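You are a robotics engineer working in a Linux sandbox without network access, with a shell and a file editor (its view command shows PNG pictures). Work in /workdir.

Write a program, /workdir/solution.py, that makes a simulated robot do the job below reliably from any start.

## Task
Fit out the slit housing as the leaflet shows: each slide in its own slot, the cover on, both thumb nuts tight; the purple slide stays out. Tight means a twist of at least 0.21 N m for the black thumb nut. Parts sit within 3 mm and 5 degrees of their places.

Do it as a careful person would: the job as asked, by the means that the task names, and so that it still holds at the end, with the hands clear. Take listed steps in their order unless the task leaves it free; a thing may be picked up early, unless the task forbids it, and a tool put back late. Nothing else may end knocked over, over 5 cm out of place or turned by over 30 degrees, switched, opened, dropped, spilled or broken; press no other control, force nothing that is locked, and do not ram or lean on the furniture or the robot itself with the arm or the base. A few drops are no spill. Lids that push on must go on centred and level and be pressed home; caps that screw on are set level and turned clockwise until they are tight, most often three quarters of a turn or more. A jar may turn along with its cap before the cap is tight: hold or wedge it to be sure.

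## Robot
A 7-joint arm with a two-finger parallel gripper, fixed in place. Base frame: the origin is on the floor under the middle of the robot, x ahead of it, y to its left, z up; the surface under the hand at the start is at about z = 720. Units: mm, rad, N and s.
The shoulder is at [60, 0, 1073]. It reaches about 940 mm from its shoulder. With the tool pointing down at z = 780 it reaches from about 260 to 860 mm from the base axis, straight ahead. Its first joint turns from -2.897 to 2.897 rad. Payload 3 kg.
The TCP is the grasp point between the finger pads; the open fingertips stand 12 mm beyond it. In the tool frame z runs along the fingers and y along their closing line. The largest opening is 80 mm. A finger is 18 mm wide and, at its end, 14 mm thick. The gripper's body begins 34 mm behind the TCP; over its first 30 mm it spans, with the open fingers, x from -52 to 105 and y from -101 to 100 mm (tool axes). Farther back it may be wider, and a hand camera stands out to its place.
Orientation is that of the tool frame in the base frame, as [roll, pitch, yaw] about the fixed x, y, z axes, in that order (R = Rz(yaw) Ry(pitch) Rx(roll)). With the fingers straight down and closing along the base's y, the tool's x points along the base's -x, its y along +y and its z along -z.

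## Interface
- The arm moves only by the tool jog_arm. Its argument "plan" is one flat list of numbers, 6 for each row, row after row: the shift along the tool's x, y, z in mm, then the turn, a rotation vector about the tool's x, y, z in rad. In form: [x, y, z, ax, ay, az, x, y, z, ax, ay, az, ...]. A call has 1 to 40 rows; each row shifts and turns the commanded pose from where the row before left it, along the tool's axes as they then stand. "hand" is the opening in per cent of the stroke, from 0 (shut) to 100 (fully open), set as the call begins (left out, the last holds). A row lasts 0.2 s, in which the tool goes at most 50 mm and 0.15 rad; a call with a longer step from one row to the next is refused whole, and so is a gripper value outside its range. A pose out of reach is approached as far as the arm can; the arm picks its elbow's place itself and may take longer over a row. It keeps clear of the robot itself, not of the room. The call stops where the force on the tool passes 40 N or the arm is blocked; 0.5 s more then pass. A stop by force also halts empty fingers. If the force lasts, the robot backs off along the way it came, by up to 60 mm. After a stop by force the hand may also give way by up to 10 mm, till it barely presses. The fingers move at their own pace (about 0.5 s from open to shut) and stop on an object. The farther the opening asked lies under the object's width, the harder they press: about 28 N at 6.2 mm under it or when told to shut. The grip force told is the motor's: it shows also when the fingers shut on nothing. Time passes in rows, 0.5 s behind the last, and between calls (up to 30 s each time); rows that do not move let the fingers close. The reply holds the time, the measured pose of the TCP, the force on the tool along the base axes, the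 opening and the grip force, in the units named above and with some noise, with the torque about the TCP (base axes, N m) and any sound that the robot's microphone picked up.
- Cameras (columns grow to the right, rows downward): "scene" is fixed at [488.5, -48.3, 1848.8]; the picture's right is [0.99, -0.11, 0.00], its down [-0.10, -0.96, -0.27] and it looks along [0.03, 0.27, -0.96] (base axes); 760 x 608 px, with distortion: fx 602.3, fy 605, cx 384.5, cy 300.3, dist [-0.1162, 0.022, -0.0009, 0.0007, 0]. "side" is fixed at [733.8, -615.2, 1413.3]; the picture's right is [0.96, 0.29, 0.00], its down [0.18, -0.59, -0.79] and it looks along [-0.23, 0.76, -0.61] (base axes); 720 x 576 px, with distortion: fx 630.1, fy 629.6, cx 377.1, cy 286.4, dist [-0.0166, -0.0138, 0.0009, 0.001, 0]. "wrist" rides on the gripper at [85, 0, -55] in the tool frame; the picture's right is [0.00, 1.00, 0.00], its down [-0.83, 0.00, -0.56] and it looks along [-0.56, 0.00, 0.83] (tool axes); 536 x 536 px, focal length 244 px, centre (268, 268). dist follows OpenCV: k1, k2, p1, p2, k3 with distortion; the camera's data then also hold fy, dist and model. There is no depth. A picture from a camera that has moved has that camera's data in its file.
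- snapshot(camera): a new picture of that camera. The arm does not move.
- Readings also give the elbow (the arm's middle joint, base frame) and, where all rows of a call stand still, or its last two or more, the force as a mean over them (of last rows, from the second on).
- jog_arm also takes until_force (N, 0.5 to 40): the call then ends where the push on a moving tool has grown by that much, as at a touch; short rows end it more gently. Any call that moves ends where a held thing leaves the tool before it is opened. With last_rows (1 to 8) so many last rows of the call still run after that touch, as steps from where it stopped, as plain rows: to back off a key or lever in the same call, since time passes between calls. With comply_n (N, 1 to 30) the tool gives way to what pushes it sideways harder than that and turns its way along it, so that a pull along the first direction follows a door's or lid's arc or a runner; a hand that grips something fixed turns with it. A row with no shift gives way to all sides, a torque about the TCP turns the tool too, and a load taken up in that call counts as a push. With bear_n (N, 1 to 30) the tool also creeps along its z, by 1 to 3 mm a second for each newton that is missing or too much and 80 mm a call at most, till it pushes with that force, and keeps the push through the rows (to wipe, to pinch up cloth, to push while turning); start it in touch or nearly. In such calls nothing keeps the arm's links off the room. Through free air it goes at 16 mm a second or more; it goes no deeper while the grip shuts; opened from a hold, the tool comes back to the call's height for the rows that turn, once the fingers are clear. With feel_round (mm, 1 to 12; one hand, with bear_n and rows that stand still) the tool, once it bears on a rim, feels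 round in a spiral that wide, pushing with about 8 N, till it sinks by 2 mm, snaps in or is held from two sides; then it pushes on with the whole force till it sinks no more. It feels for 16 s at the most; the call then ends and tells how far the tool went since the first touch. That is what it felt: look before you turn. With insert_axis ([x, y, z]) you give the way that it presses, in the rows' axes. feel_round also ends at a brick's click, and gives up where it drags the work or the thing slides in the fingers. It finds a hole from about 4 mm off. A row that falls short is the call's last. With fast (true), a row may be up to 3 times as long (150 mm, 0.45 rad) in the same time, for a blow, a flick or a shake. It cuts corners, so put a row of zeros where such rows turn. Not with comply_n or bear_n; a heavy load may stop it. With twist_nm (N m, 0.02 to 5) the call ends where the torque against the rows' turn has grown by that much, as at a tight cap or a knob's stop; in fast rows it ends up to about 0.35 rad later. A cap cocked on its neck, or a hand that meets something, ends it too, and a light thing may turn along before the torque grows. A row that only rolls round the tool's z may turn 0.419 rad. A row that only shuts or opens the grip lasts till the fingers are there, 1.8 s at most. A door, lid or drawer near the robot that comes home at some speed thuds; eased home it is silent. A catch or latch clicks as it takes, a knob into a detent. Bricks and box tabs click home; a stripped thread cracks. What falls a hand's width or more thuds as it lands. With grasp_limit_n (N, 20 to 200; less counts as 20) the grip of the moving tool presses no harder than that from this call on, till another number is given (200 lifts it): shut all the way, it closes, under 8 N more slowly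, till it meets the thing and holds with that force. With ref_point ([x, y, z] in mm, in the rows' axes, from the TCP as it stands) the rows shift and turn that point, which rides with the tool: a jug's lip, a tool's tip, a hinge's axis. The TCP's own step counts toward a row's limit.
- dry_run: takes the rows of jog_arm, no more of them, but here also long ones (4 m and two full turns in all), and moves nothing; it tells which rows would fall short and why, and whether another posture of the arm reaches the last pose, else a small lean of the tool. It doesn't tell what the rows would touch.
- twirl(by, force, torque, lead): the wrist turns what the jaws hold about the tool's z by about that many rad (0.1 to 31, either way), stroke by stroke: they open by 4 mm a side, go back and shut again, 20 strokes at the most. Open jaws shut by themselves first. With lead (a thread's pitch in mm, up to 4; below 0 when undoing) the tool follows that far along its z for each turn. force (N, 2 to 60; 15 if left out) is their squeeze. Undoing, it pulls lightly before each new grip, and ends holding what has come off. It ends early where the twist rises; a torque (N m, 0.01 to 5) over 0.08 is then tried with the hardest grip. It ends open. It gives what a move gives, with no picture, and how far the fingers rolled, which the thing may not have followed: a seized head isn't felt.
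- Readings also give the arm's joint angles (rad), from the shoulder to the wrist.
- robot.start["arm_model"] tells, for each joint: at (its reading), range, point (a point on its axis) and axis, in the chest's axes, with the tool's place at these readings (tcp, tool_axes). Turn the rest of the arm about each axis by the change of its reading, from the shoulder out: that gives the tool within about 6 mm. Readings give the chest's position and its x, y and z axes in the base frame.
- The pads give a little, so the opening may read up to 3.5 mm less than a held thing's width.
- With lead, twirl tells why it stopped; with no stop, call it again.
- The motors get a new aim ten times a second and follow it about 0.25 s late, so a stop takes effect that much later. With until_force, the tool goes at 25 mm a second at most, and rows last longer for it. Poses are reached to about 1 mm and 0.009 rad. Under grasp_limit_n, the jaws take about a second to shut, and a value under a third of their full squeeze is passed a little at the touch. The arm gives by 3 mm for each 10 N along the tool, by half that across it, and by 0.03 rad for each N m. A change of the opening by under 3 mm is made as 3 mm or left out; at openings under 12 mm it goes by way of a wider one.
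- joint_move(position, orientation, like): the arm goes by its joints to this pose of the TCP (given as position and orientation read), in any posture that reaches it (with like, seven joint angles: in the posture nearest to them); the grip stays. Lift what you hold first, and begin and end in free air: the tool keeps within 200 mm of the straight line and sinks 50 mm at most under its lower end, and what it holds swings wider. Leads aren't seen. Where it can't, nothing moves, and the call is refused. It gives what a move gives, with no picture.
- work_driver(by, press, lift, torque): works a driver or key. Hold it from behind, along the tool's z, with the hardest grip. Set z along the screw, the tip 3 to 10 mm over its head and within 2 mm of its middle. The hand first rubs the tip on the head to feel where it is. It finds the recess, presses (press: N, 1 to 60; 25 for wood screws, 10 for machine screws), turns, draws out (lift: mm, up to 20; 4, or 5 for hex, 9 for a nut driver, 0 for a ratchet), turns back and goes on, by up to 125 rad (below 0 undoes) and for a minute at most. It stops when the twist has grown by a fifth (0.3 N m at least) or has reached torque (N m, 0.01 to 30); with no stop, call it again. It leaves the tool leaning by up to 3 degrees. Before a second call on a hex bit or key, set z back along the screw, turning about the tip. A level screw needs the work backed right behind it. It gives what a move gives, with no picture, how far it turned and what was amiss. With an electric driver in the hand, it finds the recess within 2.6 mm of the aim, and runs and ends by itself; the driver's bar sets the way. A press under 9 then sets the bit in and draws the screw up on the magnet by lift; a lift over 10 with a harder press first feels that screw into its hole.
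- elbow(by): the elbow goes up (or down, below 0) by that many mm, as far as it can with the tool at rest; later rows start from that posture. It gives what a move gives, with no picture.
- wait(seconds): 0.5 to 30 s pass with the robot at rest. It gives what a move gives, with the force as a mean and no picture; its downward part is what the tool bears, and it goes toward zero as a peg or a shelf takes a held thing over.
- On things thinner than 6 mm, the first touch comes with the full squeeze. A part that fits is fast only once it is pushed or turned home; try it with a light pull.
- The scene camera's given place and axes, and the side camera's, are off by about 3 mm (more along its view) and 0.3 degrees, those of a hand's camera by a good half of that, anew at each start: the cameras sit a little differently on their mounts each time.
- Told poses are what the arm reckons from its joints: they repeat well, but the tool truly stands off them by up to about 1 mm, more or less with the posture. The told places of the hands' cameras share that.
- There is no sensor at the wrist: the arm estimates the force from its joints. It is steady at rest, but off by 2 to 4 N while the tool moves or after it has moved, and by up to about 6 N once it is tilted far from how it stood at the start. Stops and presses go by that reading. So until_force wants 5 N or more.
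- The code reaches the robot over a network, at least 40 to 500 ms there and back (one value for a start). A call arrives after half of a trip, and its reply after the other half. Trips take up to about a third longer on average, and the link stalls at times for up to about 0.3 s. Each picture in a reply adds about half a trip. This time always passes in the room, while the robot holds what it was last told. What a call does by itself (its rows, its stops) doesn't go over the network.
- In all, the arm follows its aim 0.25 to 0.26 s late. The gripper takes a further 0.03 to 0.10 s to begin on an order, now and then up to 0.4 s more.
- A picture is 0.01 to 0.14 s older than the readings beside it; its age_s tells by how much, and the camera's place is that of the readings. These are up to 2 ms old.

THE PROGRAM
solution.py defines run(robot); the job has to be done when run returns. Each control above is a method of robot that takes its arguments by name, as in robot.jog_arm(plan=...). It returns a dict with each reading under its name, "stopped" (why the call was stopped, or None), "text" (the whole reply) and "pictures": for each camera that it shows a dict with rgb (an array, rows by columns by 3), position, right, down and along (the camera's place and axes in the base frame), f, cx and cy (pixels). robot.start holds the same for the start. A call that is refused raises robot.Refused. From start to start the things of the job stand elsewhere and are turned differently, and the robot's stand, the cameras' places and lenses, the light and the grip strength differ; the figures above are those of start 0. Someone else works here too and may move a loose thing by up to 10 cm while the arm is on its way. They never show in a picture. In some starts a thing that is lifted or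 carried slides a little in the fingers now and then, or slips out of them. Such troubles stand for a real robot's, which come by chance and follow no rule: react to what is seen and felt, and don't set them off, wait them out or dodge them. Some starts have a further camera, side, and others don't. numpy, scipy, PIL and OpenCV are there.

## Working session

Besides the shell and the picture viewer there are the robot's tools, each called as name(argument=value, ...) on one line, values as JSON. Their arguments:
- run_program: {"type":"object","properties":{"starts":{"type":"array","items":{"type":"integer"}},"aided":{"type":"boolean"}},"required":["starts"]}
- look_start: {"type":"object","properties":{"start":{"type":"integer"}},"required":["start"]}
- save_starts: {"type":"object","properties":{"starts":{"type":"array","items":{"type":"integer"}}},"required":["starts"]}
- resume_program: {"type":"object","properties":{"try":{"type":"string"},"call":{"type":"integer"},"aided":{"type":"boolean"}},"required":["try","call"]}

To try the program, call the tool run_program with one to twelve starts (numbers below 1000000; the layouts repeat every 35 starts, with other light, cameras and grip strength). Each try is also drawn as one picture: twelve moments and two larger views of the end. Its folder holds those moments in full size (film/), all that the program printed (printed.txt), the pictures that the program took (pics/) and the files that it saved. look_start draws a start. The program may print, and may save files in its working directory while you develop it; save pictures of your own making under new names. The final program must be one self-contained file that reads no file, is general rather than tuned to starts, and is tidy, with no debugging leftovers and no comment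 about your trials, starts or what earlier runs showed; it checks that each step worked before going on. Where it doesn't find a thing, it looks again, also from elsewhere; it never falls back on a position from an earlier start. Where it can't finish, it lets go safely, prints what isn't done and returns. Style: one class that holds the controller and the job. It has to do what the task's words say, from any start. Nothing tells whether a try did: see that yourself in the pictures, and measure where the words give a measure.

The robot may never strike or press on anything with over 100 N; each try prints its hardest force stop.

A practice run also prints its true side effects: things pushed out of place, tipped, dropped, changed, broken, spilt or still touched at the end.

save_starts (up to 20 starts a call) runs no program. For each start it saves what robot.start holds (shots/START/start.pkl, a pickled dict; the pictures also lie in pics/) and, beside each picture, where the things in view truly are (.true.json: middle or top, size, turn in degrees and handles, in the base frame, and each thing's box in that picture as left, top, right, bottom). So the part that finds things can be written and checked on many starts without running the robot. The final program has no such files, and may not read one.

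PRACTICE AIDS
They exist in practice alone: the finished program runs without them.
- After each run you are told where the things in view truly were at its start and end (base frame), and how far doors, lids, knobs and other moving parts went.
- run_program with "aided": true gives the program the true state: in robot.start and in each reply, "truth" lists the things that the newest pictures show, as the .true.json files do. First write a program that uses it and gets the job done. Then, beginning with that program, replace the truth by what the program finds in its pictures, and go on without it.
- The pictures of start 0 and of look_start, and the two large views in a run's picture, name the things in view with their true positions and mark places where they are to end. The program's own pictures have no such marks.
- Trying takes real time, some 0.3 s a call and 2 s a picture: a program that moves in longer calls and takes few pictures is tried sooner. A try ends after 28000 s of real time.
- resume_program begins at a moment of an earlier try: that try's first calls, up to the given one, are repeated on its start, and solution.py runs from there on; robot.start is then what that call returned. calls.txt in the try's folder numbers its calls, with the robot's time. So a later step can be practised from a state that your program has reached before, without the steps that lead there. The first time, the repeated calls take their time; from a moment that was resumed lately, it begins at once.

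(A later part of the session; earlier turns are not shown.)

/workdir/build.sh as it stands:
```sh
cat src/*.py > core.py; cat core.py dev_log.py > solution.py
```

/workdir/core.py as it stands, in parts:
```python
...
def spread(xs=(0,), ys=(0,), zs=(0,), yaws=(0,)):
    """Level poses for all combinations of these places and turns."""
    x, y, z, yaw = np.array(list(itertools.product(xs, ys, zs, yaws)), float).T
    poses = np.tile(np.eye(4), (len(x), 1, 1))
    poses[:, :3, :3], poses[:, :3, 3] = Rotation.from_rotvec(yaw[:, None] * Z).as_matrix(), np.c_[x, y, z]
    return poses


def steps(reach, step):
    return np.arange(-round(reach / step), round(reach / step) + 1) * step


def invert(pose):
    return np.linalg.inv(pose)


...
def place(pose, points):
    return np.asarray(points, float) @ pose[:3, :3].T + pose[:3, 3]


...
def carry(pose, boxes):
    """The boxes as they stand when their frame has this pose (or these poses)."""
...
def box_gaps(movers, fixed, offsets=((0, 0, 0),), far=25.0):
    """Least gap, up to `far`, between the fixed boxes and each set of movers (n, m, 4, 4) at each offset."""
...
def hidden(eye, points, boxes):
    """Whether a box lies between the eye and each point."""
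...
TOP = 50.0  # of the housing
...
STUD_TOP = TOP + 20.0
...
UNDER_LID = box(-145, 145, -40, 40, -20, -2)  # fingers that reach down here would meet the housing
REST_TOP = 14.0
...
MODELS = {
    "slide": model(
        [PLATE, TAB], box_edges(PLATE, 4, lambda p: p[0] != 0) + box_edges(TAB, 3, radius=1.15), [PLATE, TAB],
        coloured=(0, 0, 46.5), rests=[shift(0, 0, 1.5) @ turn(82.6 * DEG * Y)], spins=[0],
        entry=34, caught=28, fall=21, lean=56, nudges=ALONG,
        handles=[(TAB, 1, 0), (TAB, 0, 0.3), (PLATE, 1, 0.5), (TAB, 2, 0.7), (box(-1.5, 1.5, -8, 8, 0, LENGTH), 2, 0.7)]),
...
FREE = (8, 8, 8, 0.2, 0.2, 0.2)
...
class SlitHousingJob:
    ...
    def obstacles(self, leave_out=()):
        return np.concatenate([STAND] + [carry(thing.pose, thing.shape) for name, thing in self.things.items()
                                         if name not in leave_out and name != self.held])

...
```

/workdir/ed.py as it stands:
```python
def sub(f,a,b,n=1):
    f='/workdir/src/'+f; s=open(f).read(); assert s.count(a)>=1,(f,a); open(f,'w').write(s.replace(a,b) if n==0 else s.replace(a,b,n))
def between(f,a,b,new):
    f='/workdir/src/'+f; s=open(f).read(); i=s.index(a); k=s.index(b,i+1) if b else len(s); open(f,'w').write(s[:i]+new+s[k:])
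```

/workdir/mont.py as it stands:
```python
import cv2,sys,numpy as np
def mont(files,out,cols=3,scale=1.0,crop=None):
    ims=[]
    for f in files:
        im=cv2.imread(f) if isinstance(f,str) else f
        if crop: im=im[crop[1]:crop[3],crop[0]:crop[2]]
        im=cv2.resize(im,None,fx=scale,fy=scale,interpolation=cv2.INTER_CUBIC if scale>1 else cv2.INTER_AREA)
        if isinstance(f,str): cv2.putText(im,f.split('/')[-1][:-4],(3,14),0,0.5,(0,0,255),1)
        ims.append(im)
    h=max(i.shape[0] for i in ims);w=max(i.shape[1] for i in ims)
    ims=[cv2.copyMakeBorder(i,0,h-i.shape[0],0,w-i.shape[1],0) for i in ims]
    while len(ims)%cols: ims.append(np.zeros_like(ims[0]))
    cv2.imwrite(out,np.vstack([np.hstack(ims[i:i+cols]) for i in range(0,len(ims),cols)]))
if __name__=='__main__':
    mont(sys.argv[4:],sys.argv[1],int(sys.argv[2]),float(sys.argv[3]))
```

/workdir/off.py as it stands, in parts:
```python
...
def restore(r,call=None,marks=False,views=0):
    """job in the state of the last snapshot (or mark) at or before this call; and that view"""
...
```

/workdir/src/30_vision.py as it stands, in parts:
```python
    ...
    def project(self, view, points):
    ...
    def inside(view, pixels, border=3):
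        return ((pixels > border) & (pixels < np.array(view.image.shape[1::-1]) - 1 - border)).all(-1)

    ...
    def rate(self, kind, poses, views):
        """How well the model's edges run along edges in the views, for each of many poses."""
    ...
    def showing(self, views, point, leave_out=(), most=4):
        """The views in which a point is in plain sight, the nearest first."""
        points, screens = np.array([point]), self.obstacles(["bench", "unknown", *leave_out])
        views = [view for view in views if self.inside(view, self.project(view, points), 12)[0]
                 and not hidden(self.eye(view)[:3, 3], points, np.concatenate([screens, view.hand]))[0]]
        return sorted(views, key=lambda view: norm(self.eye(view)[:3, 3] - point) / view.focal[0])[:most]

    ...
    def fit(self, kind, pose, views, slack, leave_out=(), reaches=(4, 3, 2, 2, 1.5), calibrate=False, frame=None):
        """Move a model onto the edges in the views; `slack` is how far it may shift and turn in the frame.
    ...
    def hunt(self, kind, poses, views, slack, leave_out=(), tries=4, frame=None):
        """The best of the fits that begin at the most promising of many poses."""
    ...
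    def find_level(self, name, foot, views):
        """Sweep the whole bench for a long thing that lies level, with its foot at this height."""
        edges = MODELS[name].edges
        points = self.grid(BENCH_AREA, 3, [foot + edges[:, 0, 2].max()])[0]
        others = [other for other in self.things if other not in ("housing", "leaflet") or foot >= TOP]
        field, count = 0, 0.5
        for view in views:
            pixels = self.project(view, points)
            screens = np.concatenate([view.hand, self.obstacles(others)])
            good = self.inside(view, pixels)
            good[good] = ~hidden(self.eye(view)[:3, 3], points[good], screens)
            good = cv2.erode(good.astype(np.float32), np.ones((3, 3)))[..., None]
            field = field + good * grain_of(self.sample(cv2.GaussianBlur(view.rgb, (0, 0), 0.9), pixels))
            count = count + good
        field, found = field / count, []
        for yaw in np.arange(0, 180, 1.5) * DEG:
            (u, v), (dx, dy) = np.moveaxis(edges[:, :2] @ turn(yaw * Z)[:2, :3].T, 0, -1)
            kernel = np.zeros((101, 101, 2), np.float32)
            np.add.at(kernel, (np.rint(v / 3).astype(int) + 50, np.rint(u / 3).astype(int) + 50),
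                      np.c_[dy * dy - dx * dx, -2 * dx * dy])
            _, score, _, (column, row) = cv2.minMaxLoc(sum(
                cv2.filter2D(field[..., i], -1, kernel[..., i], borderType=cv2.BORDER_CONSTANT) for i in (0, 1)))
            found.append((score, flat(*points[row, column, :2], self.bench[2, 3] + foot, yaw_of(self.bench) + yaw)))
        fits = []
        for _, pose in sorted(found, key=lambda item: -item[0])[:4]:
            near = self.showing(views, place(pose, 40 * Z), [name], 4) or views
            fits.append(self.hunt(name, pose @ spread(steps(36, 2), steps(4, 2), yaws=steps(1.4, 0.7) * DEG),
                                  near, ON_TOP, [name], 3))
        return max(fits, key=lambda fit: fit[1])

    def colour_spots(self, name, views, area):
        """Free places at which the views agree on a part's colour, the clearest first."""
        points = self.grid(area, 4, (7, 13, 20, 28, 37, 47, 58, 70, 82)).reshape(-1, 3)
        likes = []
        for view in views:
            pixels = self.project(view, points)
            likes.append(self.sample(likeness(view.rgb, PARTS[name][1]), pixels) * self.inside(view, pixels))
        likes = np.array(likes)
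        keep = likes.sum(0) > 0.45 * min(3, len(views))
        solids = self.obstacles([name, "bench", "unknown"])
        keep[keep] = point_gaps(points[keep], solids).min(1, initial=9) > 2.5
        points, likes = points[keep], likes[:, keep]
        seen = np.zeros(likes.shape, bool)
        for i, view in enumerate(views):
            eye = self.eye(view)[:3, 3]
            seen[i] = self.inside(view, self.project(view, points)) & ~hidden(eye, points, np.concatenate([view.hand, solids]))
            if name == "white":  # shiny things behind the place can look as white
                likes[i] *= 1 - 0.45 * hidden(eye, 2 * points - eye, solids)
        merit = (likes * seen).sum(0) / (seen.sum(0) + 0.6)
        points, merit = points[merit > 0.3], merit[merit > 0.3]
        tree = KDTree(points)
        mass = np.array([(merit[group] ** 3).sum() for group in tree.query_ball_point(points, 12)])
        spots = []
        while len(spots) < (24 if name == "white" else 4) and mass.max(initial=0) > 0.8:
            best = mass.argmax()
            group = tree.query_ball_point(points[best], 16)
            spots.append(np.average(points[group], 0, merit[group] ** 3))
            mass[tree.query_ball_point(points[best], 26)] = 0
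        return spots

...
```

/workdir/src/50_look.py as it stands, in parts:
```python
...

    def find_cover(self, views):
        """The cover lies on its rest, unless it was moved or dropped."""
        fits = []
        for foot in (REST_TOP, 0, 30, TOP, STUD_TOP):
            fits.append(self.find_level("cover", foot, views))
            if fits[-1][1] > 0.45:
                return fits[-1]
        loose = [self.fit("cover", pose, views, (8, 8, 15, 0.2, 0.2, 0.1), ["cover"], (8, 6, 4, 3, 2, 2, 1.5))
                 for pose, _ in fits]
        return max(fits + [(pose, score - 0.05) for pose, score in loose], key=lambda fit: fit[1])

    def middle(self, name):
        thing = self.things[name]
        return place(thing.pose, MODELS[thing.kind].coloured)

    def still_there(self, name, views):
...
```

```bash
cd /workdir && cat dev_log.py; cat s.py; cat t16.py; cat off.py
```

```text
# ---- development logging ----
import pickle, time, copy, traceback, inspect
np.set_printoptions(precision=1, suppress=True, linewidth=200)
_f = open('dev.txt', 'w'); _S = []; _J = SlitHousingJob; _calls = [0]; _fits = []
def say(*a):
    print(f'[{_calls[0]}]', *a, file=_f, flush=True)
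def short(n): return n[0] + n.split()[-1][:3] if ' ' in n else n[:4]
def inH(j, P):
    Q = invert(j.bench) @ P
    return f"({Q[0,3]:.1f},{Q[1,3]:.1f},{Q[2,3]:.1f})"
def delta(D):
    r = rotvec(D) / DEG
    return f"({D[0,3]:.1f},{D[1,3]:.1f},{D[2,3]:.1f}|{r[0]:.1f},{r[1]:.1f},{r[2]:.1f})"
class Counted:
    def __init__(s, r): s._r = r
    def __getattr__(s, k):
        v = getattr(s._r, k)
        if k in ('start', 'Refused'): return v
        def call(**kw):
            _calls[0] += 1
            try: r = v(**kw)
            except s._r.Refused as e: say('REFUSED', k, e); raise
            if k == 'twirl': say('  twirl', round(kw['by'], 1), r['fingers rolled'], r['strokes'], r['position'][2], r['width'], r['stopped'])
            elif r.get('stopped'): say('  stop', inspect.stack()[2].function, inspect.stack()[3].function, r['stopped'].replace('stopped in row', 'r').replace('the force on the tool changed by as much as was asked', 'touch').split(';')[0][:60], r['position'][2], r['wrist_torque'][2])
            truthful(r)
            snd = [l for l in r.get('text', '').split('\n') if 'sound' in l or 'heard' in l]
            if snd: say('  SOUND', snd)
            return r
        return call
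_job = []; _true = {}
def true_pose(j, r, name, guess):
    c = [t for t in r.get('truth') or [] if name.split()[-1] in t['name'] and 'rest' not in t['name']]
    if not c: return None
    t = min(c, key=lambda t: norm(guess[:3, 3] - t['centre']))
    P = [shift(*t['centre']) @ turn((t['yaw'] + a) * DEG * Z) @ turn(t['tilt'] * DEG * Y) @ turn(b * Z) @ shift(0, 0, -t['size'][2] / 2) for a in (0, 180) for b in (0, np.pi)]
    return min(P, key=lambda p: apart(p, guess)[1])
def truthful(r):
    j = _job[0] if _job else None
    if j and 'truth' in r: _true['r'] = r
def foot_error(j):
    P = true_pose(j, _true.get('r', {}), j.held, j.pose @ j.in_hand)
    return '' if P is None else 'ERR ' + delta(invert(P) @ j.pose @ j.in_hand)
def wrap(name, after):
    old = getattr(_J, name)
    def new(j, *a, **k):
        pre = SimpleNamespace(in_hand=j.in_hand, t=time.process_time(), nfit=len(_fits), things={n: t.pose for n, t in j.things.items()})
        r = old(j, *a, **k); after(j, pre, r, *a, **k); return r
    setattr(_J, name, new)
def state(j):
    return copy.deepcopy({k: v for k, v in j.__dict__.items() if k not in ('robot', 'views', 'postures', 'reply')})
def on_snap(j, pre, v):
    _S.append(dict(call=_calls[0], tag='/'.join(f.function for f in inspect.stack()[2:8] if f.function != 'new'), state=state(j)))
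    v.call = _calls[0]
    with open('states.pkl', 'ab') as f: pickle.dump(_S[-1], f)
def scores(pre): return f"{_fits[pre.nfit]:.2f}/{max(_fits[pre.nfit:]):.2f}" if len(_fits) > pre.nfit else '-'
wrap('snap', on_snap)
wrap('fit', lambda j, pre, r, *a, **k: _fits.append(r[1]))
wrap('find_part', lambda j, pre, r, n, *a: say(' find', short(n), f'{r[1]:.2f}', '' if r[0] is None else inH(j, r[0]) + f' t{np.degrees(np.arccos(r[0][2,2].clip(-1,1))):.0f}'))
wrap('find_level', lambda j, pre, r, n, *a: say(' find', n, f'{r[1]:.2f}', inH(j, r[0]), f'{yaw_of(invert(j.bench) @ r[0]) / DEG:.0f}'))
wrap('find_leaflet', lambda j, pre, r, *a: say(' leaflet', f'{r[1]:.2f}', inH(j, r[0]), f'{yaw_of(invert(j.bench) @ r[0]) / DEG:.0f}'))
wrap('find_housing', lambda j, pre, r, *a: say(' housing', f'{r[1]:.2f}', delta(j.mount)))
wrap('printed_order', lambda j, pre, r, *a: say(' order', r))
wrap('confirm', lambda j, pre, r, n: say(' confirm', short(n), scores(pre), f'moved {r:.1f}', (j.things[n].pose - pre.things[n])[:3, 3]))
wrap('check_grip', lambda j, pre, r, v: say('  grip', scores(pre), delta(j.in_hand @ invert(pre.in_hand)), foot_error(j)))
wrap('housing_error', lambda j, pre, r, v: say('  housing', scores(pre), delta(invert(j.bench) @ r @ j.bench)))
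wrap('caught', lambda j, pre, r, n, t: say('  caught', r, delta(invert(t) @ j.pose @ j.in_hand)))
wrap('height_over_seat', lambda j, pre, r, n, v: say(' SITS', short(n), f'{_fits[pre.nfit+1]:.2f}/{max(_fits[pre.nfit+1:]):.2f}', None if r is None else round(r, 1)))
wrap('tighten', lambda j, pre, r, *a: say('  tight', r))
wrap('resists', lambda j, pre, r, *a: say('  resists', r, j.reply['wrist_torque'][2]))
wrap('shut_in', lambda j, pre, r: say('shut in', r, f'{time.process_time() - pre.t:.0f}s'))
wrap('blocker', lambda j, pre, r, *a: say(' BLOCKER', a[0], r))
wrap('layover', lambda j, pre, r, n, *a: say(' layover', short(n), r and inH(j, r[1][0]), f'{time.process_time() - pre.t:.0f}s'))
wrap('lay_down', lambda j, pre, r, *a: say(' laid down', {short(n): (inH(j, t.pose), t.sure) for n, t in j.things.items() if n in pre.things and norm(t.pose - pre.things[n]).max() > 0}))
wrap('press', lambda j, pre, r, n: say(' PRESSED', n))
wrap('look_round', lambda j, pre, r, s: say(' looked round', inH(j, shift(*s))))
_pick, _insert, _persist = _J.pick, _J.insert, _J.persist
def pick(j, n, g):
    T = g.at @ g.tool
    say('PICK', short(n), inH(j, T), f'w{2*g.half[1]:.0f} o{g.opening:.0f} lean{lean_of(T)/DEG:.0f} cost{g.cost:.1f}', f'slant{g.slant/DEG:.0f}'); return _pick(j, n, g)
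def insert(j, n, p):
    T = p.target @ invert(j.in_hand)
    say('INSERT', short(n), f'lean{lean_of(T)/DEG:.0f} cam{T[2,0]:+.1f} h{p.height:.0f} cost{p.cost:.1f}'); return _insert(j, n, p)
def persist(j, step, *a, **k):
    def logged(*a):
        with open('marks.pkl', 'ab') as f: pickle.dump(dict(call=_calls[0], step=step.__name__, args=a, state=state(j)), f)
        try: return step(*a)
        except (RuntimeError, j.robot.Refused) as e: say('SETBACK', e); raise
    return _persist(j, logged, *a, **k)
_J.pick, _J.insert, _J.persist = pick, insert, persist
def run(robot):
    j = _J(Counted(robot)); _job.append(j)
    try: j.work()
    except Exception: say(traceback.format_exc()); raise
    finally: say('END', len(j.done), f'cpu {time.process_time():.0f}s clock {j.reply["clock"]:.0f}s')
# compact summary of runs
import sys,glob,re
for a in sys.argv[1:]:
  for d in sorted(glob.glob(f'runs/{a}*'),key=lambda d:(d[:8],int(d.split('start')[1]))):
    L=open(d+'/dev.txt').read().split('\n'); o=[]; tries=0; seen=False
    for l in L:
        m=re.match(r'\[(\d+)\]\s+(.*)',l)
        if not m:
            if 'Error' in l: o.append(l)
            continue
        c,t=m.groups(); w=t.split()
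        if w[0]=='order': seen=True
        if w[0]=='leaflet' and abs(float(w[2].split(',')[1])-97)>4: o.append('leaflet'+w[2]+w[3])
        if w[0]=='find' and (float(w[2])<.46): o.append(f'find:{w[1]}={w[2]}@{c}')
        if w[0]=='PICK': o.append(f'{w[1]}:{w[3]}'+('' if w[5]=='lean0' else 'L'+w[5][4:])+('' if w[-1]=='slant0' or 'slant' not in t else 'S'+w[-1][5:]))
        if w[0]=='INSERT': tries=0; o.append('>'+('' if w[2]=='lean0' else 'e' if w[3] in('cam+0.8','cam+0.7') else 'f'))
        if w[0]=='caught' and w[1]=='False': o.append('x')
        if w[0]=='SITS' and not (w[1][1:]=='nut' and w[3]!='None' and 5.5<float(w[3])<8.5) and (w[3]=='None' or abs(float(w[3]))>1.3 or float(w[2][-4:])<.55): o.append(f'SITS{w[2]},{w[3]}@{c}')
        if w[0]=='laid': o.append('v' if 'True' in t else 'v?')
        if w[0] in('SETBACK','BLOCKER','PRESSED','REFUSED','SOUND'): o.append(f'[{c} {t.replace("SETBACK ","").replace("the ","")[:48]}]')
        if w[0]=='shut' and w[2]!='[]': o.append(t)
        if w[0]=='layover' and int(w[-1][:-1])>20: o.append('slow'+w[-1])
        if w[0]=='twirl': o.append('t%.0f'%float(w[2])+('' if w[6]=='None' else 's' if 'rose' in t else '['+' '.join(w[6:12])+']'))
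        if w[0]=='resists': o.append('R' if w[1]=='True' else 'r')
        if w[0]=='tight' and w[1]=='False': o.append('LOOSE')
        if w[0]=='END': o.append(t)
    print(d[5:],' '.join(o).replace(' >','>').replace(' x','x').replace(' v','v'))
from off import *
import time,copy
r='019_start11'
def soften(views,s): return [SimpleNamespace(**{**vars(v),'grain':cv2.GaussianBlur(v.grain,(0,0),s)}) for v in views]
def evolve(j,kind,pose,views,size,seed=0):
    R=np.random.default_rng(seed); size=np.array(size,float); poses=pose[None]
    for k,(s,scale) in enumerate([(3,1),(3,.5),(3,.3),(2,.2),(2,.12),(1,.08),(1,.05),(.3,.03)]):
        n=3000 if k==0 else 1200
        d=R.normal(size=(n,6))*size*scale; M=np.tile(np.eye(4),(n,1,1)); M[:,:3,:3]=Rotation.from_rotvec(d[:,3:]*[0,1,1]).as_matrix()@Rotation.from_rotvec(d[:,3:]*[1,0,0]).as_matrix(); M[:,:3,3]=d[:,:3]
        P=np.concatenate([poses,poses[R.integers(len(poses),size=n)]@M])
        poses=P[np.argsort(-j.rate(kind,P,soften(views,s)))[:30]]
    return poses
for calls in ((442,445,448),(476,480,484),(494,497,500),(452,463,476,480,484,494)):
    V=[restore(r,c)[1] for c in calls]; j,_=restore(r,calls[-1]); j.things.pop('cover',None)
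    for foot in (0,30):
        t=time.time(); P,sc=j.find_level('cover',foot,V); o=f"{calls[0]} foot{foot} level {sc:.2f} {place(invert(j.bench),P[:3,3]).round()} |"
        near=j.showing(V,place(P,30*Z),['cover'],4) or V
        for seed in range(3):
            Ps=evolve(j,'cover',P,near,(25,14,18,.6,.12,.05),seed)
            Q,s2=max([j.fit('cover',p,near,FREE,['cover']) for p in Ps[:9:3]],key=lambda f:f[1]); H=invert(j.bench)@Q
            o+=f" {s2:.2f} {place(H,[0,0,3]).round()} roll{np.degrees(np.arcsin(H[2,1])):.0f}"
        print(o,'%.0fs'%(time.time()-t))
print(place(invert(j.bench),[607,497,741]))
import pickle,glob,json,numpy as np,cv2,importlib
from core import *
from mont import mont
from tr import truth
np.set_printoptions(precision=2,suppress=True,linewidth=170)
class Fake:
    def __init__(s,n): s.start=pickle.load(open(f'shots/{n}/start.pkl','rb'))
def job(run):
    n=int(run.split('start')[1]); d=pickle.load(open(f'runs/{run}/log.pkl','rb'))
    j=SlitHousingJob(Fake(n%35)); j.bench=d['H']; V=[]
    for e in d['log']:
        j.pose=e['pose']; j.width=e['width']; v=j.view_of(e['pic'],True); v.tag=e['tag']; V.append(v)
    return j,V,truth(n%35)
def tpose(t):
    R=turn(t['yaw']*DEG*Z)@turn(t['tilt']*DEG*Y); return shift(*t['centre'])@R@shift(0,0,-t['size'][2]/2)
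def overlay(j,v,items,centre=None,r=40,k=6,screens=None):
    if centre is None: x0=y0=0; im=v.image
    else:
        u=j.project(v,np.array([centre]))[0]; x0,y0=int(u[0])-r,int(u[1])-r
        im=cv2.copyMakeBorder(v.image,600,600,600,600,0)[y0+600:y0+600+2*r,x0+600:x0+600+2*r]
    im=cv2.resize(np.clip(im,0,255).astype(np.uint8)[...,::-1],None,fx=k,fy=k,interpolation=cv2.INTER_CUBIC)
    for kind,pose in items:
        if not len(MODELS[kind].edges): continue
        e=j.seen_edges(v,kind,pose,np.zeros((0,4,4)))
        for u in j.project(v,place(pose,e[:,0])): cv2.circle(im,(int((u[0]-x0+.5)*k),int((u[1]-y0+.5)*k)),1 if k>2 else 0,(255,0,255),-1)
    return im
def relog(run):
    n=int(run.split('start')[1]); d=pickle.load(open(f'runs/{run}/log.pkl','rb'))
    j=SlitHousingJob(Fake(n%35)); j.bench=d['H']; V=[]
    for e in d['log']:
        j.pose=e['pose']; j.width=e['width']; j.mount=e['mount']; v=j.view_of(e['pic'],True); v.tag=e['tag']; v.truth=e['truth']; V.append(v)
    return j,V
def ortho(j,v,F,xr,yr,res,grid=5,gain=1):
    xs=np.arange(xr[0],xr[1],res); ys=np.arange(yr[1],yr[0],-res)
    P=place(F,np.stack([*np.meshgrid(xs,ys),np.zeros((len(ys),len(xs)))],-1))
    im=np.clip(j.sample(v.image,j.project(v,P))*gain,0,255).astype(np.uint8)[...,::-1].copy()
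    if grid:
        for x in np.arange(np.ceil(xr[0]/grid)*grid,xr[1],grid):
            u=int(round((x-xr[0])/res)); im[::6,min(u,im.shape[1]-1)]=(0,255,255); cv2.putText(im,'%g'%x,(u,10),0,.35,(0,255,255))
        for y in np.arange(np.ceil(yr[0]/grid)*grid,yr[1],grid):
            u=int(round((yr[1]-y)/res)); im[min(u,im.shape[0]-1),::6]=(0,255,255); cv2.putText(im,'%g'%y,(0,u),0,.35,(0,255,255))
    return im
def known(r):
    run=sorted(glob.glob(f'runs/009_start{r}')+glob.glob(f'runs/01[5-6]_start{r}'))[-1][5:]
    j,V,T=job(run); j.things,j.bench,j.mount=pickle.load(open(f'v/things{r}.pkl','rb'))
    for v in V: j.balance(v)
    return j,V,T
def loadall(f):
    out=[]; f=open(f,'rb')
    while True:
        try: out.append(pickle.load(f))
        except EOFError: return out
def rundir(r):
    return sorted(glob.glob(f'runs/{r}' if '_' in str(r) else f'runs/*_start{r}'))[-1]
def picture(d,k):
    f=sorted(glob.glob(d+'/pics/*_wrist.png'))[1:][k]; p=json.load(open(f[:-3]+'json')); p['rgb']=cv2.imread(f)[...,::-1].copy(); return p
def restore(r,call=None,marks=False,views=0):
    """job in the state of the last snapshot (or mark) at or before this call; and that view"""
    d=rundir(r); n=int(d.split('start')[1]); j=SlitHousingJob(Fake(n%35)); S=loadall(d+'/states.pkl')
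    def view(k):
        j.__dict__.update(pickle.loads(pickle.dumps(S[k]['state']))); v=j.view_of(picture(d,k),True); v.tag=S[k]['tag']; v.call=S[k]['call']; return v
    V=[view(k) for k in range(len(S)) if 'survey' in S[k]['tag']] if marks else []
    ks=[k for k in range(len(S)) if call is None or S[k]['call']<=call]
    W=[view(k) for k in ks[-max(1,views):]]
    if marks: j.__dict__.update([m for m in loadall(d+'/marks.pkl') if call is None or m['call']<=call][-1]['state'])
    j.views=V
    for v in V: j.balance(v)
    return j,(W if views else W[-1])
def world(n):
    """job whose things stand at the true places of layout n (the housing from the scene picture)"""
    import os
    j=SlitHousingJob(Fake(n)); T=truth(n); f=f'v/bench{n}.pkl'
    if not os.path.exists(f):
        v=j.view_of(j.robot.start['pictures']['scene'],False); j.bench=j.spot_housing(v)[0]
        H=j.hunt('housing',j.bench@spread(steps(15,3),steps(15,3),yaws=steps(3,1)*DEG),[v],ON_TOP,tries=6)[0]
        b=[t for t in T if t['name']=='slide block']
        if b:
            B=tpose(b[0]); B=B@turn(np.pi*Z*(B[:3,0]@H[:3,0]<0)); H=B@shift((invert(B)@H)[0,3],0,0); H[2,3]=720
        pickle.dump(H,open(f,'wb'))
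    j.bench=H=pickle.load(open(f,'rb')); j.put('bench','bench',H); j.put('housing','housing',H)
    j.put('leaflet','leaflet',H@shift(30,97,0)); j.put('block','block',H@shift(-305,0,0))
    for t in T:
        w=t['name'].split(); P=tpose(t)
        if t['name']=='leaflet':
            L=flat(*t['centre'][:2],720,t['yaw']*DEG); j.put('leaflet','leaflet',L@shift(0,-97,0))
        elif t['name']=='slide block': j.put('block','block',P)
        elif t['name']=='slotted cover': j.put('cover','cover',P); j.put('rest','rest',raised(P,-14))
        elif w[-1] in('nut','cassette'): j.put(('second ' if 'first '+w[-1] in j.things else 'first ')+w[-1],w[-1],P)
        elif w[-1]=='slide': j.put(w[0],'slide',P)
    j.places={"first cassette": (POCKETS[0], 0, 16), "second cassette": (POCKETS[1], 0, 16),
              **{name: (x, 0, 16) for name, x in zip(('yellow','green','red','blue','white'), SLOTS)}, "cover": (0, 0, TOP),
              "first nut": (STUDS[0], 0, TOP + 6), "second nut": (STUDS[1], 0, TOP + 6)}
    j.bare=lambda p:(lambda q:(q[...,0]>-500)&(q[...,0]<540)&(q[...,1]>-135)&(q[...,1]<255))(place(invert(H),p))
    return j
```

run_program(starts=[4,8,10,1])

```text
start 4: the program crashed; ended at 58 s after 34 calls; force stops 0; side effects: none; picture: runs/022_start4/film.png
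truly, at the start (base frame, mm): yellow attenuator slide middle [318.0, 607.0, 728.0], turned -135.0 degrees; green nickel filter slide middle [315.0, 802.0, 725.0], turned -59.0 degrees; red divergence slit slide middle [33.0, 722.0, 725.0], turned 109.0 degrees; blue beam mask slide middle [222.0, 780.0, 725.0], turned 124.0 degrees; white scatter slit slide middle [219.0, 528.0, 728.0], turned 10.0 degrees; brass foil cassette middle [159.0, 566.0, 749.0], turned 173.0 degrees; brass foil cassette middle [274.0, 680.0, 749.0], turned 11.0 degrees; slotted cover middle [682.0, 303.0, 737.0], turned 41.0 degrees; black thumb nut middle [502.0, 423.0, 733.0], turned 57.0 degrees; black thumb nut middle [405.0, 343.0, 733.0], turned 3.0 degrees; leaflet middle [529.0, 586.0, 853.0], turned -45.0 degrees; cover rest middle [682.0, 303.0, 727.0], turned -49.0 degrees
truly, at the end (base frame, mm): yellow attenuator slide middle [318.0, 607.0, 728.0], turned -135.0 degrees; green nickel filter slide middle [315.0, 802.0, 725.0], turned -59.0 degrees; red divergence slit slide middle [33.0, 722.0, 725.0], turned 109.0 degrees; blue beam mask slide middle [222.0, 780.0, 725.0], turned 124.0 degrees; white scatter slit slide middle [219.0, 528.0, 728.0], turned 10.0 degrees; brass foil cassette middle [159.0, 566.0, 749.0], turned 173.0 degrees; brass foil cassette middle [274.0, 680.0, 749.0], turned 11.0 degrees; slotted cover middle [682.0, 303.0, 737.0], turned 41.0 degrees; black thumb nut middle [502.0, 423.0, 733.0], turned 57.0 degrees; black thumb nut middle [405.0, 343.0, 733.0], turned 3.0 degrees; leaflet middle [529.0, 586.0, 853.0], turned -45.0 degrees; cover rest middle [682.0, 303.0, 727.0], turned -49.0 degrees
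Traceback (most recent call last):
  File "solution.py", line 1738, in run
    try: j.work()
         ~~~~~~^^
  File "solution.py", line 1632, in work
    for name in self.shut_in():
                ~~~~~~~~~~~~^^
  File "solution.py", line 1693, in new
    r = old(j, *a, **k); after(j, pre, r, *a, **k); return r
  File "solution.py", line 1572, in shut_in
    later += [] if free(name) else [name]
                   ~~~~^^^^^^
  File "solution.py", line 1567, in free
    return self.plan(name, self.grips(name, self.things[name].pose), enough=1)[0] is not None
           ~~~~~~~~~^^^^^^^^^^^^^^^^^^^^^^^^^^^^^^^^^^^^^^^^^^^^^^^^^^^^^^^^^^
  File "solution.py", line 1050, in plan
    self.settle(name, grip, leave_out)
    ~~~~~~~~~~~^^^^^^^^^^^^^^^^^^^^^^^
  File "solution.py", line 986, in settle
    own = carry(grip.at, thing.shape + [UNDER_LID] * (thing.kind == "cover" and grip.half[1] > 20))
                                       ~~~~~~~~~~~~^~~~~~~~~~~~~~~~~~~~~~~~~~~~~~~~~~~~~~~~~~~~~~~
TypeError: can't multiply sequence by non-int of type 'numpy.bool'

start 8: the program crashed; ended at 70 s after 36 calls; force stops 0; side effects: none; picture: runs/022_start8/film.png
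truly, at the start (base frame, mm): yellow attenuator slide middle [182.0, 533.0, 728.0], turned 94.0 degrees; green nickel filter slide middle [193.0, 475.0, 725.0], turned 5.0 degrees; red divergence slit slide middle [308.0, 663.0, 729.0], turned -143.0 degrees; blue beam mask slide middle [-37.0, 776.0, 725.0], turned 43.0 degrees; white scatter slit slide middle [293.0, 534.0, 727.0], turned 90.0 degrees; brass foil cassette middle [-71.0, 692.0, 749.0], turned -160.0 degrees; brass foil cassette middle [17.0, 692.0, 749.0], turned -93.0 degrees; slotted cover middle [594.0, 644.0, 737.0], turned 104.0 degrees; black thumb nut middle [406.0, 517.0, 733.0], turned -62.0 degrees; black thumb nut middle [439.0, 629.0, 733.0], turned -160.0 degrees; cover rest middle [594.0, 644.0, 727.0], turned 14.0 degrees; leaflet middle [260.0, 789.0, 853.0], turned 0.0 degrees
truly, at the end (base frame, mm): yellow attenuator slide middle [182.0, 533.0, 728.0], turned 94.0 degrees; green nickel filter slide middle [193.0, 475.0, 725.0], turned 5.0 degrees; red divergence slit slide middle [308.0, 663.0, 729.0], turned -143.0 degrees; blue beam mask slide middle [-37.0, 776.0, 725.0], turned 43.0 degrees; white scatter slit slide middle [293.0, 534.0, 727.0], turned 90.0 degrees; brass foil cassette middle [-71.0, 692.0, 749.0], turned -160.0 degrees; brass foil cassette middle [17.0, 692.0, 749.0], turned -93.0 degrees; slotted cover middle [594.0, 644.0, 737.0], turned 104.0 degrees; black thumb nut middle [406.0, 517.0, 733.0], turned -62.0 degrees; black thumb nut middle [439.0, 629.0, 733.0], turned -160.0 degrees; leaflet middle [260.0, 789.0, 853.0], turned 0.0 degrees; cover rest middle [594.0, 644.0, 727.0], turned 14.0 degrees
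Traceback (most recent call last):
  File "solution.py", line 1738, in run
    try: j.work()
         ~~~~~~^^
  File "solution.py", line 1632, in work
    for name in self.shut_in():
                ~~~~~~~~~~~~^^
  File "solution.py", line 1693, in new
    r = old(j, *a, **k); after(j, pre, r, *a, **k); return r
  File "solution.py", line 1572, in shut_in
    later += [] if free(name) else [name]
                   ~~~~^^^^^^
  File "solution.py", line 1567, in free
    return self.plan(name, self.grips(name, self.things[name].pose), enough=1)[0] is not None
           ~~~~~~~~~^^^^^^^^^^^^^^^^^^^^^^^^^^^^^^^^^^^^^^^^^^^^^^^^^^^^^^^^^^
  File "solution.py", line 1050, in plan
    self.settle(name, grip, leave_out)
    ~~~~~~~~~~~^^^^^^^^^^^^^^^^^^^^^^^
  File "solution.py", line 986, in settle
    own = carry(grip.at, thing.shape + [UNDER_LID] * (thing.kind == "cover" and grip.half[1] > 20))
                                       ~~~~~~~~~~~~^~~~~~~~~~~~~~~~~~~~~~~~~~~~~~~~~~~~~~~~~~~~~~~
TypeError: can't multiply sequence by non-int of type 'numpy.bool'

start 10: the program crashed; ended at 57 s after 35 calls; force stops 0; side effects: none; picture: runs/022_start10/film.png
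truly, at the start (base frame, mm): yellow attenuator slide middle [337.0, 669.0, 725.0], turned -59.0 degrees; green nickel filter slide middle [538.0, 624.0, 725.0], turned 2.0 degrees; red divergence slit slide middle [402.0, 586.0, 725.0], turned -139.0 degrees; blue beam mask slide middle [240.0, 637.0, 725.0], turned -88.0 degrees; white scatter slit slide middle [449.0, 453.0, 728.0], turned -16.0 degrees; brass foil cassette middle [188.0, 546.0, 749.0], turned 48.0 degrees; brass foil cassette middle [307.0, 383.0, 749.0], turned -7.0 degrees; slotted cover middle [846.0, 51.0, 737.0], turned 31.0 degrees; black thumb nut middle [410.0, 318.0, 733.0], turned -148.0 degrees; black thumb nut middle [469.0, 285.0, 733.0], turned -67.0 degrees; purple pinhole slide middle [321.0, 520.0, 759.0], turned -45.0 degrees
truly, at the end (base frame, mm): yellow attenuator slide middle [337.0, 669.0, 725.0], turned -59.0 degrees; green nickel filter slide middle [538.0, 624.0, 725.0], turned 2.0 degrees; red divergence slit slide middle [402.0, 586.0, 725.0], turned -139.0 degrees; blue beam mask slide middle [240.0, 637.0, 725.0], turned -88.0 degrees; white scatter slit slide middle [449.0, 453.0, 728.0], turned -16.0 degrees; brass foil cassette middle [188.0, 546.0, 749.0], turned 48.0 degrees; brass foil cassette middle [307.0, 383.0, 749.0], turned -7.0 degrees; slotted cover middle [846.0, 51.0, 737.0], turned 31.0 degrees; black thumb nut middle [410.0, 318.0, 733.0], turned -148.0 degrees; black thumb nut middle [469.0, 285.0, 733.0], turned -67.0 degrees; leaflet middle [706.0, 409.0, 853.0], turned -45.0 degrees; cover rest middle [846.0, 51.0, 727.0], turned -59.0 degrees
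Traceback (most recent call last):
  File "solution.py", line 1738, in run
    try: j.work()
         ~~~~~~^^
  File "solution.py", line 1632, in work
    for name in self.shut_in():
                ~~~~~~~~~~~~^^
  File "solution.py", line 1693, in new
    r = old(j, *a, **k); after(j, pre, r, *a, **k); return r
  File "solution.py", line 1572, in shut_in
    later += [] if free(name) else [name]
                   ~~~~^^^^^^
  File "solution.py", line 1567, in free
    return self.plan(name, self.grips(name, self.things[name].pose), enough=1)[0] is not None
           ~~~~~~~~~^^^^^^^^^^^^^^^^^^^^^^^^^^^^^^^^^^^^^^^^^^^^^^^^^^^^^^^^^^
  File "solution.py", line 1050, in plan
    self.settle(name, grip, leave_out)
    ~~~~~~~~~~~^^^^^^^^^^^^^^^^^^^^^^^
  File "solution.py", line 986, in settle
    own = carry(grip.at, thing.shape + [UNDER_LID] * (thing.kind == "cover" and grip.half[1] > 20))
                                       ~~~~~~~~~~~~^~~~~~~~~~~~~~~~~~~~~~~~~~~~~~~~~~~~~~~~~~~~~~~
TypeError: can't multiply sequence by non-int of type 'numpy.bool'

start 1: the program crashed; ended at 63 s after 34 calls; force stops 0; side effects: none; picture: runs/022_start1/film.png
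truly, at the start (base frame, mm): yellow attenuator slide middle [275.0, 544.0, 725.0], turned -71.0 degrees; green nickel filter slide middle [190.0, 380.0, 725.0], turned 61.0 degrees; red divergence slit slide middle [429.0, 329.0, 757.0], turned -123.0 degrees; blue beam mask slide middle [282.0, 297.0, 725.0], turned 84.0 degrees; white scatter slit slide middle [334.0, 512.0, 725.0], turned -33.0 degrees; brass foil cassette middle [142.0, 628.0, 749.0], turned 143.0 degrees; brass foil cassette middle [398.0, 578.0, 749.0], turned 66.0 degrees; slotted cover middle [737.0, 119.0, 737.0], turned 50.0 degrees; black thumb nut middle [501.0, 283.0, 733.0], turned -168.0 degrees; black thumb nut middle [764.0, 23.0, 733.0], turned 55.0 degrees; leaflet middle [600.0, 374.0, 853.0], turned -45.0 degrees
truly, at the end (base frame, mm): yellow attenuator slide middle [275.0, 544.0, 725.0], turned -71.0 degrees; green nickel filter slide middle [190.0, 380.0, 725.0], turned 61.0 degrees; red divergence slit slide middle [429.0, 329.0, 757.0], turned -123.0 degrees; blue beam mask slide middle [282.0, 297.0, 725.0], turned 84.0 degrees; white scatter slit slide middle [334.0, 512.0, 725.0], turned -33.0 degrees; brass foil cassette middle [142.0, 628.0, 749.0], turned 143.0 degrees; brass foil cassette middle [398.0, 578.0, 749.0], turned 66.0 degrees; slotted cover middle [737.0, 119.0, 737.0], turned 50.0 degrees; black thumb nut middle [501.0, 283.0, 733.0], turned -168.0 degrees; black thumb nut middle [764.0, 23.0, 733.0], turned 55.0 degrees; cover rest middle [737.0, 119.0, 727.0], turned -40.0 degrees; leaflet middle [600.0, 374.0, 853.0], turned -45.0 degrees
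Traceback (most recent call last):
  File "solution.py", line 1738, in run
    try: j.work()
         ~~~~~~^^
  File "solution.py", line 1632, in work
    for name in self.shut_in():
                ~~~~~~~~~~~~^^
  File "solution.py", line 1693, in new
    r = old(j, *a, **k); after(j, pre, r, *a, **k); return r
  File "solution.py", line 1572, in shut_in
    later += [] if free(name) else [name]
                   ~~~~^^^^^^
  File "solution.py", line 1567, in free
    return self.plan(name, self.grips(name, self.things[name].pose), enough=1)[0] is not None
           ~~~~~~~~~^^^^^^^^^^^^^^^^^^^^^^^^^^^^^^^^^^^^^^^^^^^^^^^^^^^^^^^^^^
  File "solution.py", line 1050, in plan
    self.settle(name, grip, leave_out)
    ~~~~~~~~~~~^^^^^^^^^^^^^^^^^^^^^^^
  File "solution.py", line 986, in settle
    own = carry(grip.at, thing.shape + [UNDER_LID] * (thing.kind == "cover" and grip.half[1] > 20))
                                       ~~~~~~~~~~~~^~~~~~~~~~~~~~~~~~~~~~~~~~~~~~~~~~~~~~~~~~~~~~~
TypeError: can't multiply sequence by non-int of type 'numpy.bool'
```

```bash
cd /workdir && python3 - <<'E'
from ed import *
sub('40_plan.py','thing.shape + [UNDER_LID] * (thing.kind == "cover" and grip.half[1] > 20))','thing.shape + ([UNDER_LID] if thing.kind == "cover" and grip.half[1] > 20 else []))')
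E
sh build.sh; cat t14.py; cat g.py; python3 g.py 019_start11 442 448 476 484 494 500
```

```text
from off import *
import sys,time
class Stop(Exception): pass
for n in map(int,sys.argv[1:]):
    j=world(n); o=[]; t0=time.time(); j.seek=lambda n:None; got=[]
    j.pick=lambda n,g: got.append((n,g)) or True
    for name in j.places:
        if name not in j.things: continue
        t1=time.time(); kind=j.things[name].kind
        if kind in('slide','cassette') and j.plan(name,j.grips(name,j.things[name].pose),enough=1)[1]<2.4: j.things[name].pose=j.seats(name)[0]; continue
        try:
            tg=j.take(name); m,g=got[-1]; D=rotvec(g.at@invert(g.lying))/DEG
            if g.cost>2 or g.slant or tg: o.append(f"| {m} %.1f L%.0f w%.0f o%.0f"%(g.cost,lean_of(g.at@g.tool)/DEG,2*g.half[1],g.opening)+(' skew%.0f roll%.0f'%(D[2],norm(D[:2])) if g.slant else '')+(' v' if tg else '')+(' %.0fs'%(time.time()-t1) if time.time()-t1>15 else ''))
        except RuntimeError as e: o.append(f'| {e} %.0fs'%(time.time()-t1))
        j.things[name].pose=j.seats(name)[0]
    print(n,*o,flush=True)
# g.py run call... : held part at these snapshots, with the model as fitted afterwards (left) 
from off import *
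import sys
r=sys.argv[1]; d=rundir(r); S=loadall(d+'/states.pkl'); M=loadall(d+'/marks.pkl'); ims=[]
for c in map(int,sys.argv[2:]):
    j,v=restore(r,c)
    if j.held:
        j.check_grip(v); im=overlay(j,v,[(j.things[j.held].kind,v.tool@j.in_hand)],place(v.tool,[0,0,5]),95,2)
    else: im=cv2.resize(np.clip(v.image,0,255).astype(np.uint8)[...,::-1],(380,380),interpolation=cv2.INTER_AREA)
    cv2.putText(im,str(v.call),(3,14),0,.5,(0,255,255)); ims.append(im)
mont(ims,'v/a.png',4 if len(ims)>3 else len(ims))
```

View /workdir/v/a.png

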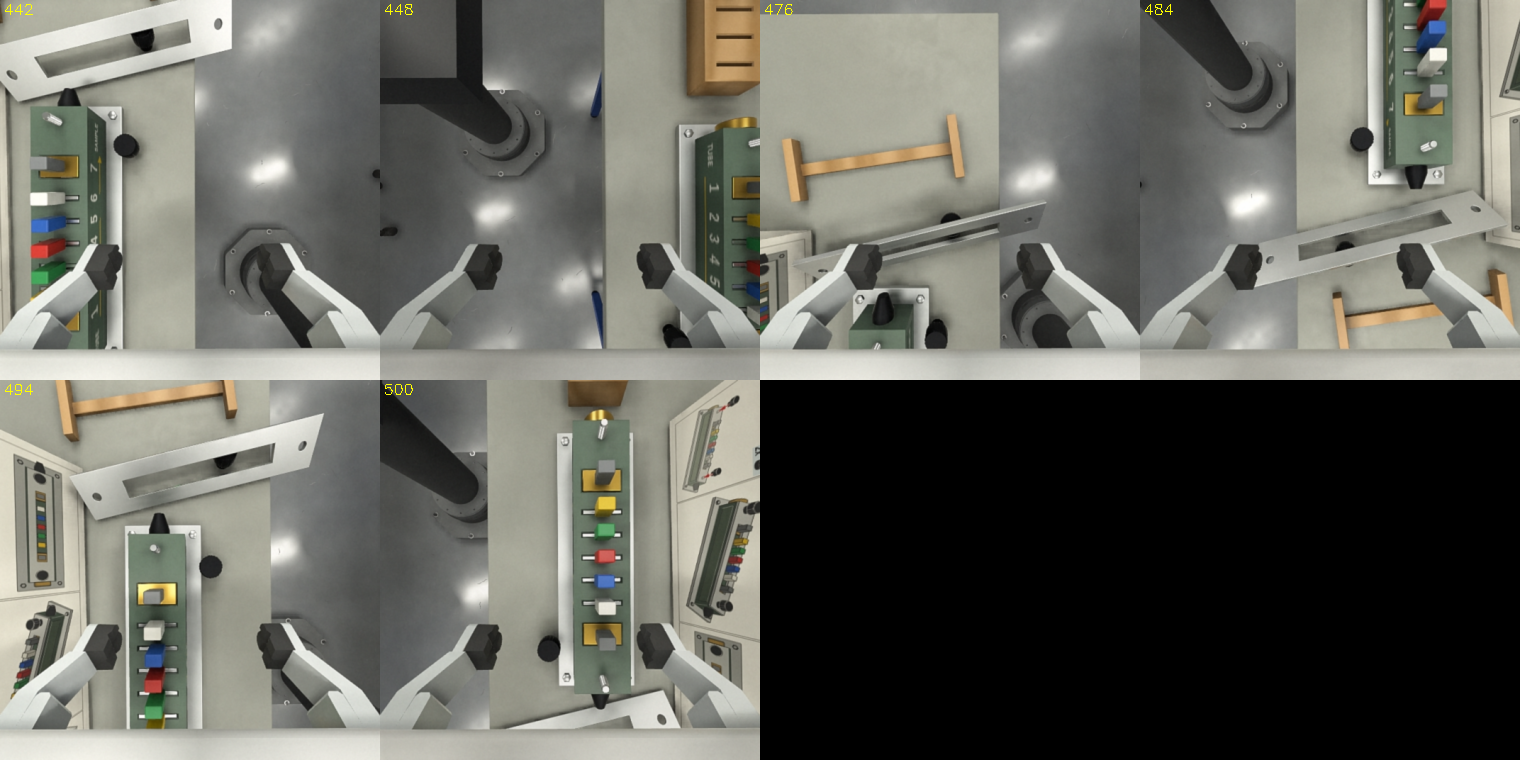

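```bash
cd /workdir && python3 - <<'E'
from ed import *
sub('30_vision.py','''        others = [other for other in self.things if other not in ("housing", "leaflet") or foot >= TOP]
        field, count = 0, 0.5
        for view in views:
            pixels = self.project(view, points)
            screens = np.concatenate([view.hand, self.obstacles(others)])
            good = self.inside(view, pixels)
            good[good] = ~hidden(self.eye(view)[:3, 3], points[good], screens)
''','''        others = [other for other in self.things if other not in ("housing", "leaflet") or foot >= TOP]
        field, count = 0, 0.5
        for view in views:
            pixels, eye = self.project(view, points), self.eye(view)[:3, 3]
            good = self.inside(view, pixels)
            good[good] = ~hidden(eye, 2 * points[good] - eye, np.concatenate([view.hand, self.obstacles(others)]))
''')
sub('30_vision.py','''    def colour_spots(self''','''    def possible(self, name, poses):
        """Whether a thing could have these poses without passing through the fixed things."""
        fixed = [carry(thing.pose, thing.shape[:2]) for other, thing in self.things.items()
                 if other in ("bench", "housing", "block", "leaflet")]
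        return box_gaps(carry(poses, MODELS[name].shape), np.concatenate(fixed))[:, 0] > -4

    def find_tilted(self, name, pose, views):
        """Fit a long thing at any tilt near this pose, by ever finer random tries on ever sharper pictures."""
        views = self.showing(views, place(pose, 30 * Z), [name], 4) or views
        random, poses = np.random.default_rng(0), pose[None]
        for blur, scale in ((3, 1), (3, 0.7), (3, 0.5), (3, 0.3), (2, 0.2), (2, 0.12), (1, 0.08), (1, 0.05)):
            soft = [SimpleNamespace(**{**vars(view), "grain": cv2.GaussianBlur(view.grain, (0, 0), blur)}) for view in views]
            jumps, moves = scale * random.normal(0, (25, 14, 18, 0.6, 0.12, 0.05), (2000, 6)), spread(range(2000))
            moves[:, :3, :3], moves[:, :3, 3] = Rotation.from_euler("xyz", jumps[:, 3:]).as_matrix(), jumps[:, :3]
            poses = np.concatenate([poses, random.choice(poses, len(moves)) @ moves])
            poses = poses[np.argsort(-self.rate(name, poses, soft) * self.possible(name, poses))[:30]]
        pose = self.fit(name, poses[0], views, FREE, [name])[0]
        return self.hunt(name, pose @ spread(steps(60, 1.5)), views, FREE, [name], 6)

    def colour_spots(self''')
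between('50_look.py','    def find_cover(','    def middle(','''    def find_cover(self, views):
        """The cover lies on its rest, unless it was moved or dropped."""
        def merit(fit):
            return fit[1] * self.possible("cover", fit[0][None])[0]

        fits = []
        for foot in (REST_TOP, 0, 30, TOP, STUD_TOP):
            fits.append(self.find_level("cover", foot, views))
            if merit(fits[-1]) > 0.5:
                return fits[-1]
        tilted = [self.find_tilted("cover", pose, views) for pose, _ in fits]
        best = max(fits + [(pose, score - 0.12) for pose, score in tilted], key=merit)
        return best[0], merit(best)

''')
E
sh build.sh; cat > t17.py <<'E'
from off import *
import time
r='019_start11'
for calls in ((442,445,448),(476,480,484),(494,497,500),(452,463,476,480,484,494),(448,500)):
    V=[restore(r,c)[1] for c in calls]; j,_=restore(r,calls[-1]); j.things.pop('cover',None)
    for n in ('find_level','find_tilted'):
        def w(f):
            def g(*a):
                P,s=f(*a); H=invert(j.bench)@P; print(f"  {s:.2f}{'' if j.possible('cover',P[None])[0] else 'X'} {place(H,[0,0,3]).round()} r{np.degrees(np.arcsin(H[2,1])):.0f}",end=''); return P,s
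            return g
        setattr(j,n,w(getattr(j,n)))
    t=time.time(); P,s=j.find_cover(V); H=invert(j.bench)@P
    print(f"\n{calls} => {s:.2f} {place(H,[0,0,3]).round()} roll{np.degrees(np.arcsin(H[2,1])):.0f} {time.time()-t:.0f}s")
E
export OMP_NUM_THREADS=1 OPENBLAS_NUM_THREADS=1; python3 t17.py
```

```text
  0.27 [223. -50.  17.] r0  0.32X [221. -11.   3.] r0  0.29 [210. -45.  33.] r0  0.38 [-33. -42.  53.] r-0  0.43 [182. -56.  73.] r0  0.81 [199. -62.  23.] r-55  0.73 [227. -48.  22.] r-46  0.82 [216. -68.  35.] r-4  0.60 [-62. -80.  50.] r-57  0.77 [177. -58.  42.] r53
(442, 445, 448) => 0.70 [216. -68.  35.] roll-4 5s
  0.22 [228. -52.  17.] r0  0.26 [234. -52.   3.] r0  0.25 [220. -45.  33.] r0  0.36 [ 60. -34.  53.] r-0  0.28 [53. 36. 73.] r-0  0.80 [229. -68.  25.] r48  0.55X [248. -92.  20.] r79  0.80 [224. -69.  32.] r30  0.77 [  3. -44.  65.] r70  0.79 [21. 59. 48.] r-48
(476, 480, 484) => 0.68 [224. -69.  32.] roll30 6s
  0.25 [226. -46.  17.] r0  0.30X [231. -39.   3.] r0  0.28 [218. -44.  33.] r0  0.48 [208. -46.  53.] r0  0.40 [-1. -3. 73.] r0  0.86 [236. -67.  16.] r19  0.78 [227. -48.  22.] r-45  0.78 [227. -48.  22.] r-45  0.78 [227. -48.  22.] r-45  0.80 [33. -2. 81.] r-68
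(494, 497, 500) => 0.74 [236. -67.  16.] roll19 6s
  0.25 [228. -51.  17.] r0  0.28X [228. -26.   3.] r0  0.27 [217. -35.  33.] r0  0.25 [-8. 60. 53.] r-0  0.24 [-16.  55.  73.] r0  0.84 [228. -68.  26.] r46  0.73 [227. -47.  22.] r-45  0.46 [215. -39.  45.] r-1  0.71 [47. 88. 46.] r-75  0.82 [25. 85. 54.] r75
(452, 463, 476, 480, 484, 494) => 0.72 [228. -68.  26.] roll46 8s
  0.13X [-272.  -53.   17.] r0  0.28X [-278.  -28.    3.] r0  0.22 [-268.  -65.   33.] r-0  0.25 [ -1. -58.  53.] r-0  0.38 [-42.  48.  73.] r-0  0.66 [-348.  -56.   26.] r55  0.64 [-334.  -77.   58.] r55  0.61 [-323.  -84.   68.] r-55  0.73 [-10. -34.  71.] r-81  0.79 [-1. 68. 54.] r-59
(448, 500) => 0.67 [-1. 68. 54.] roll-59 5s
```

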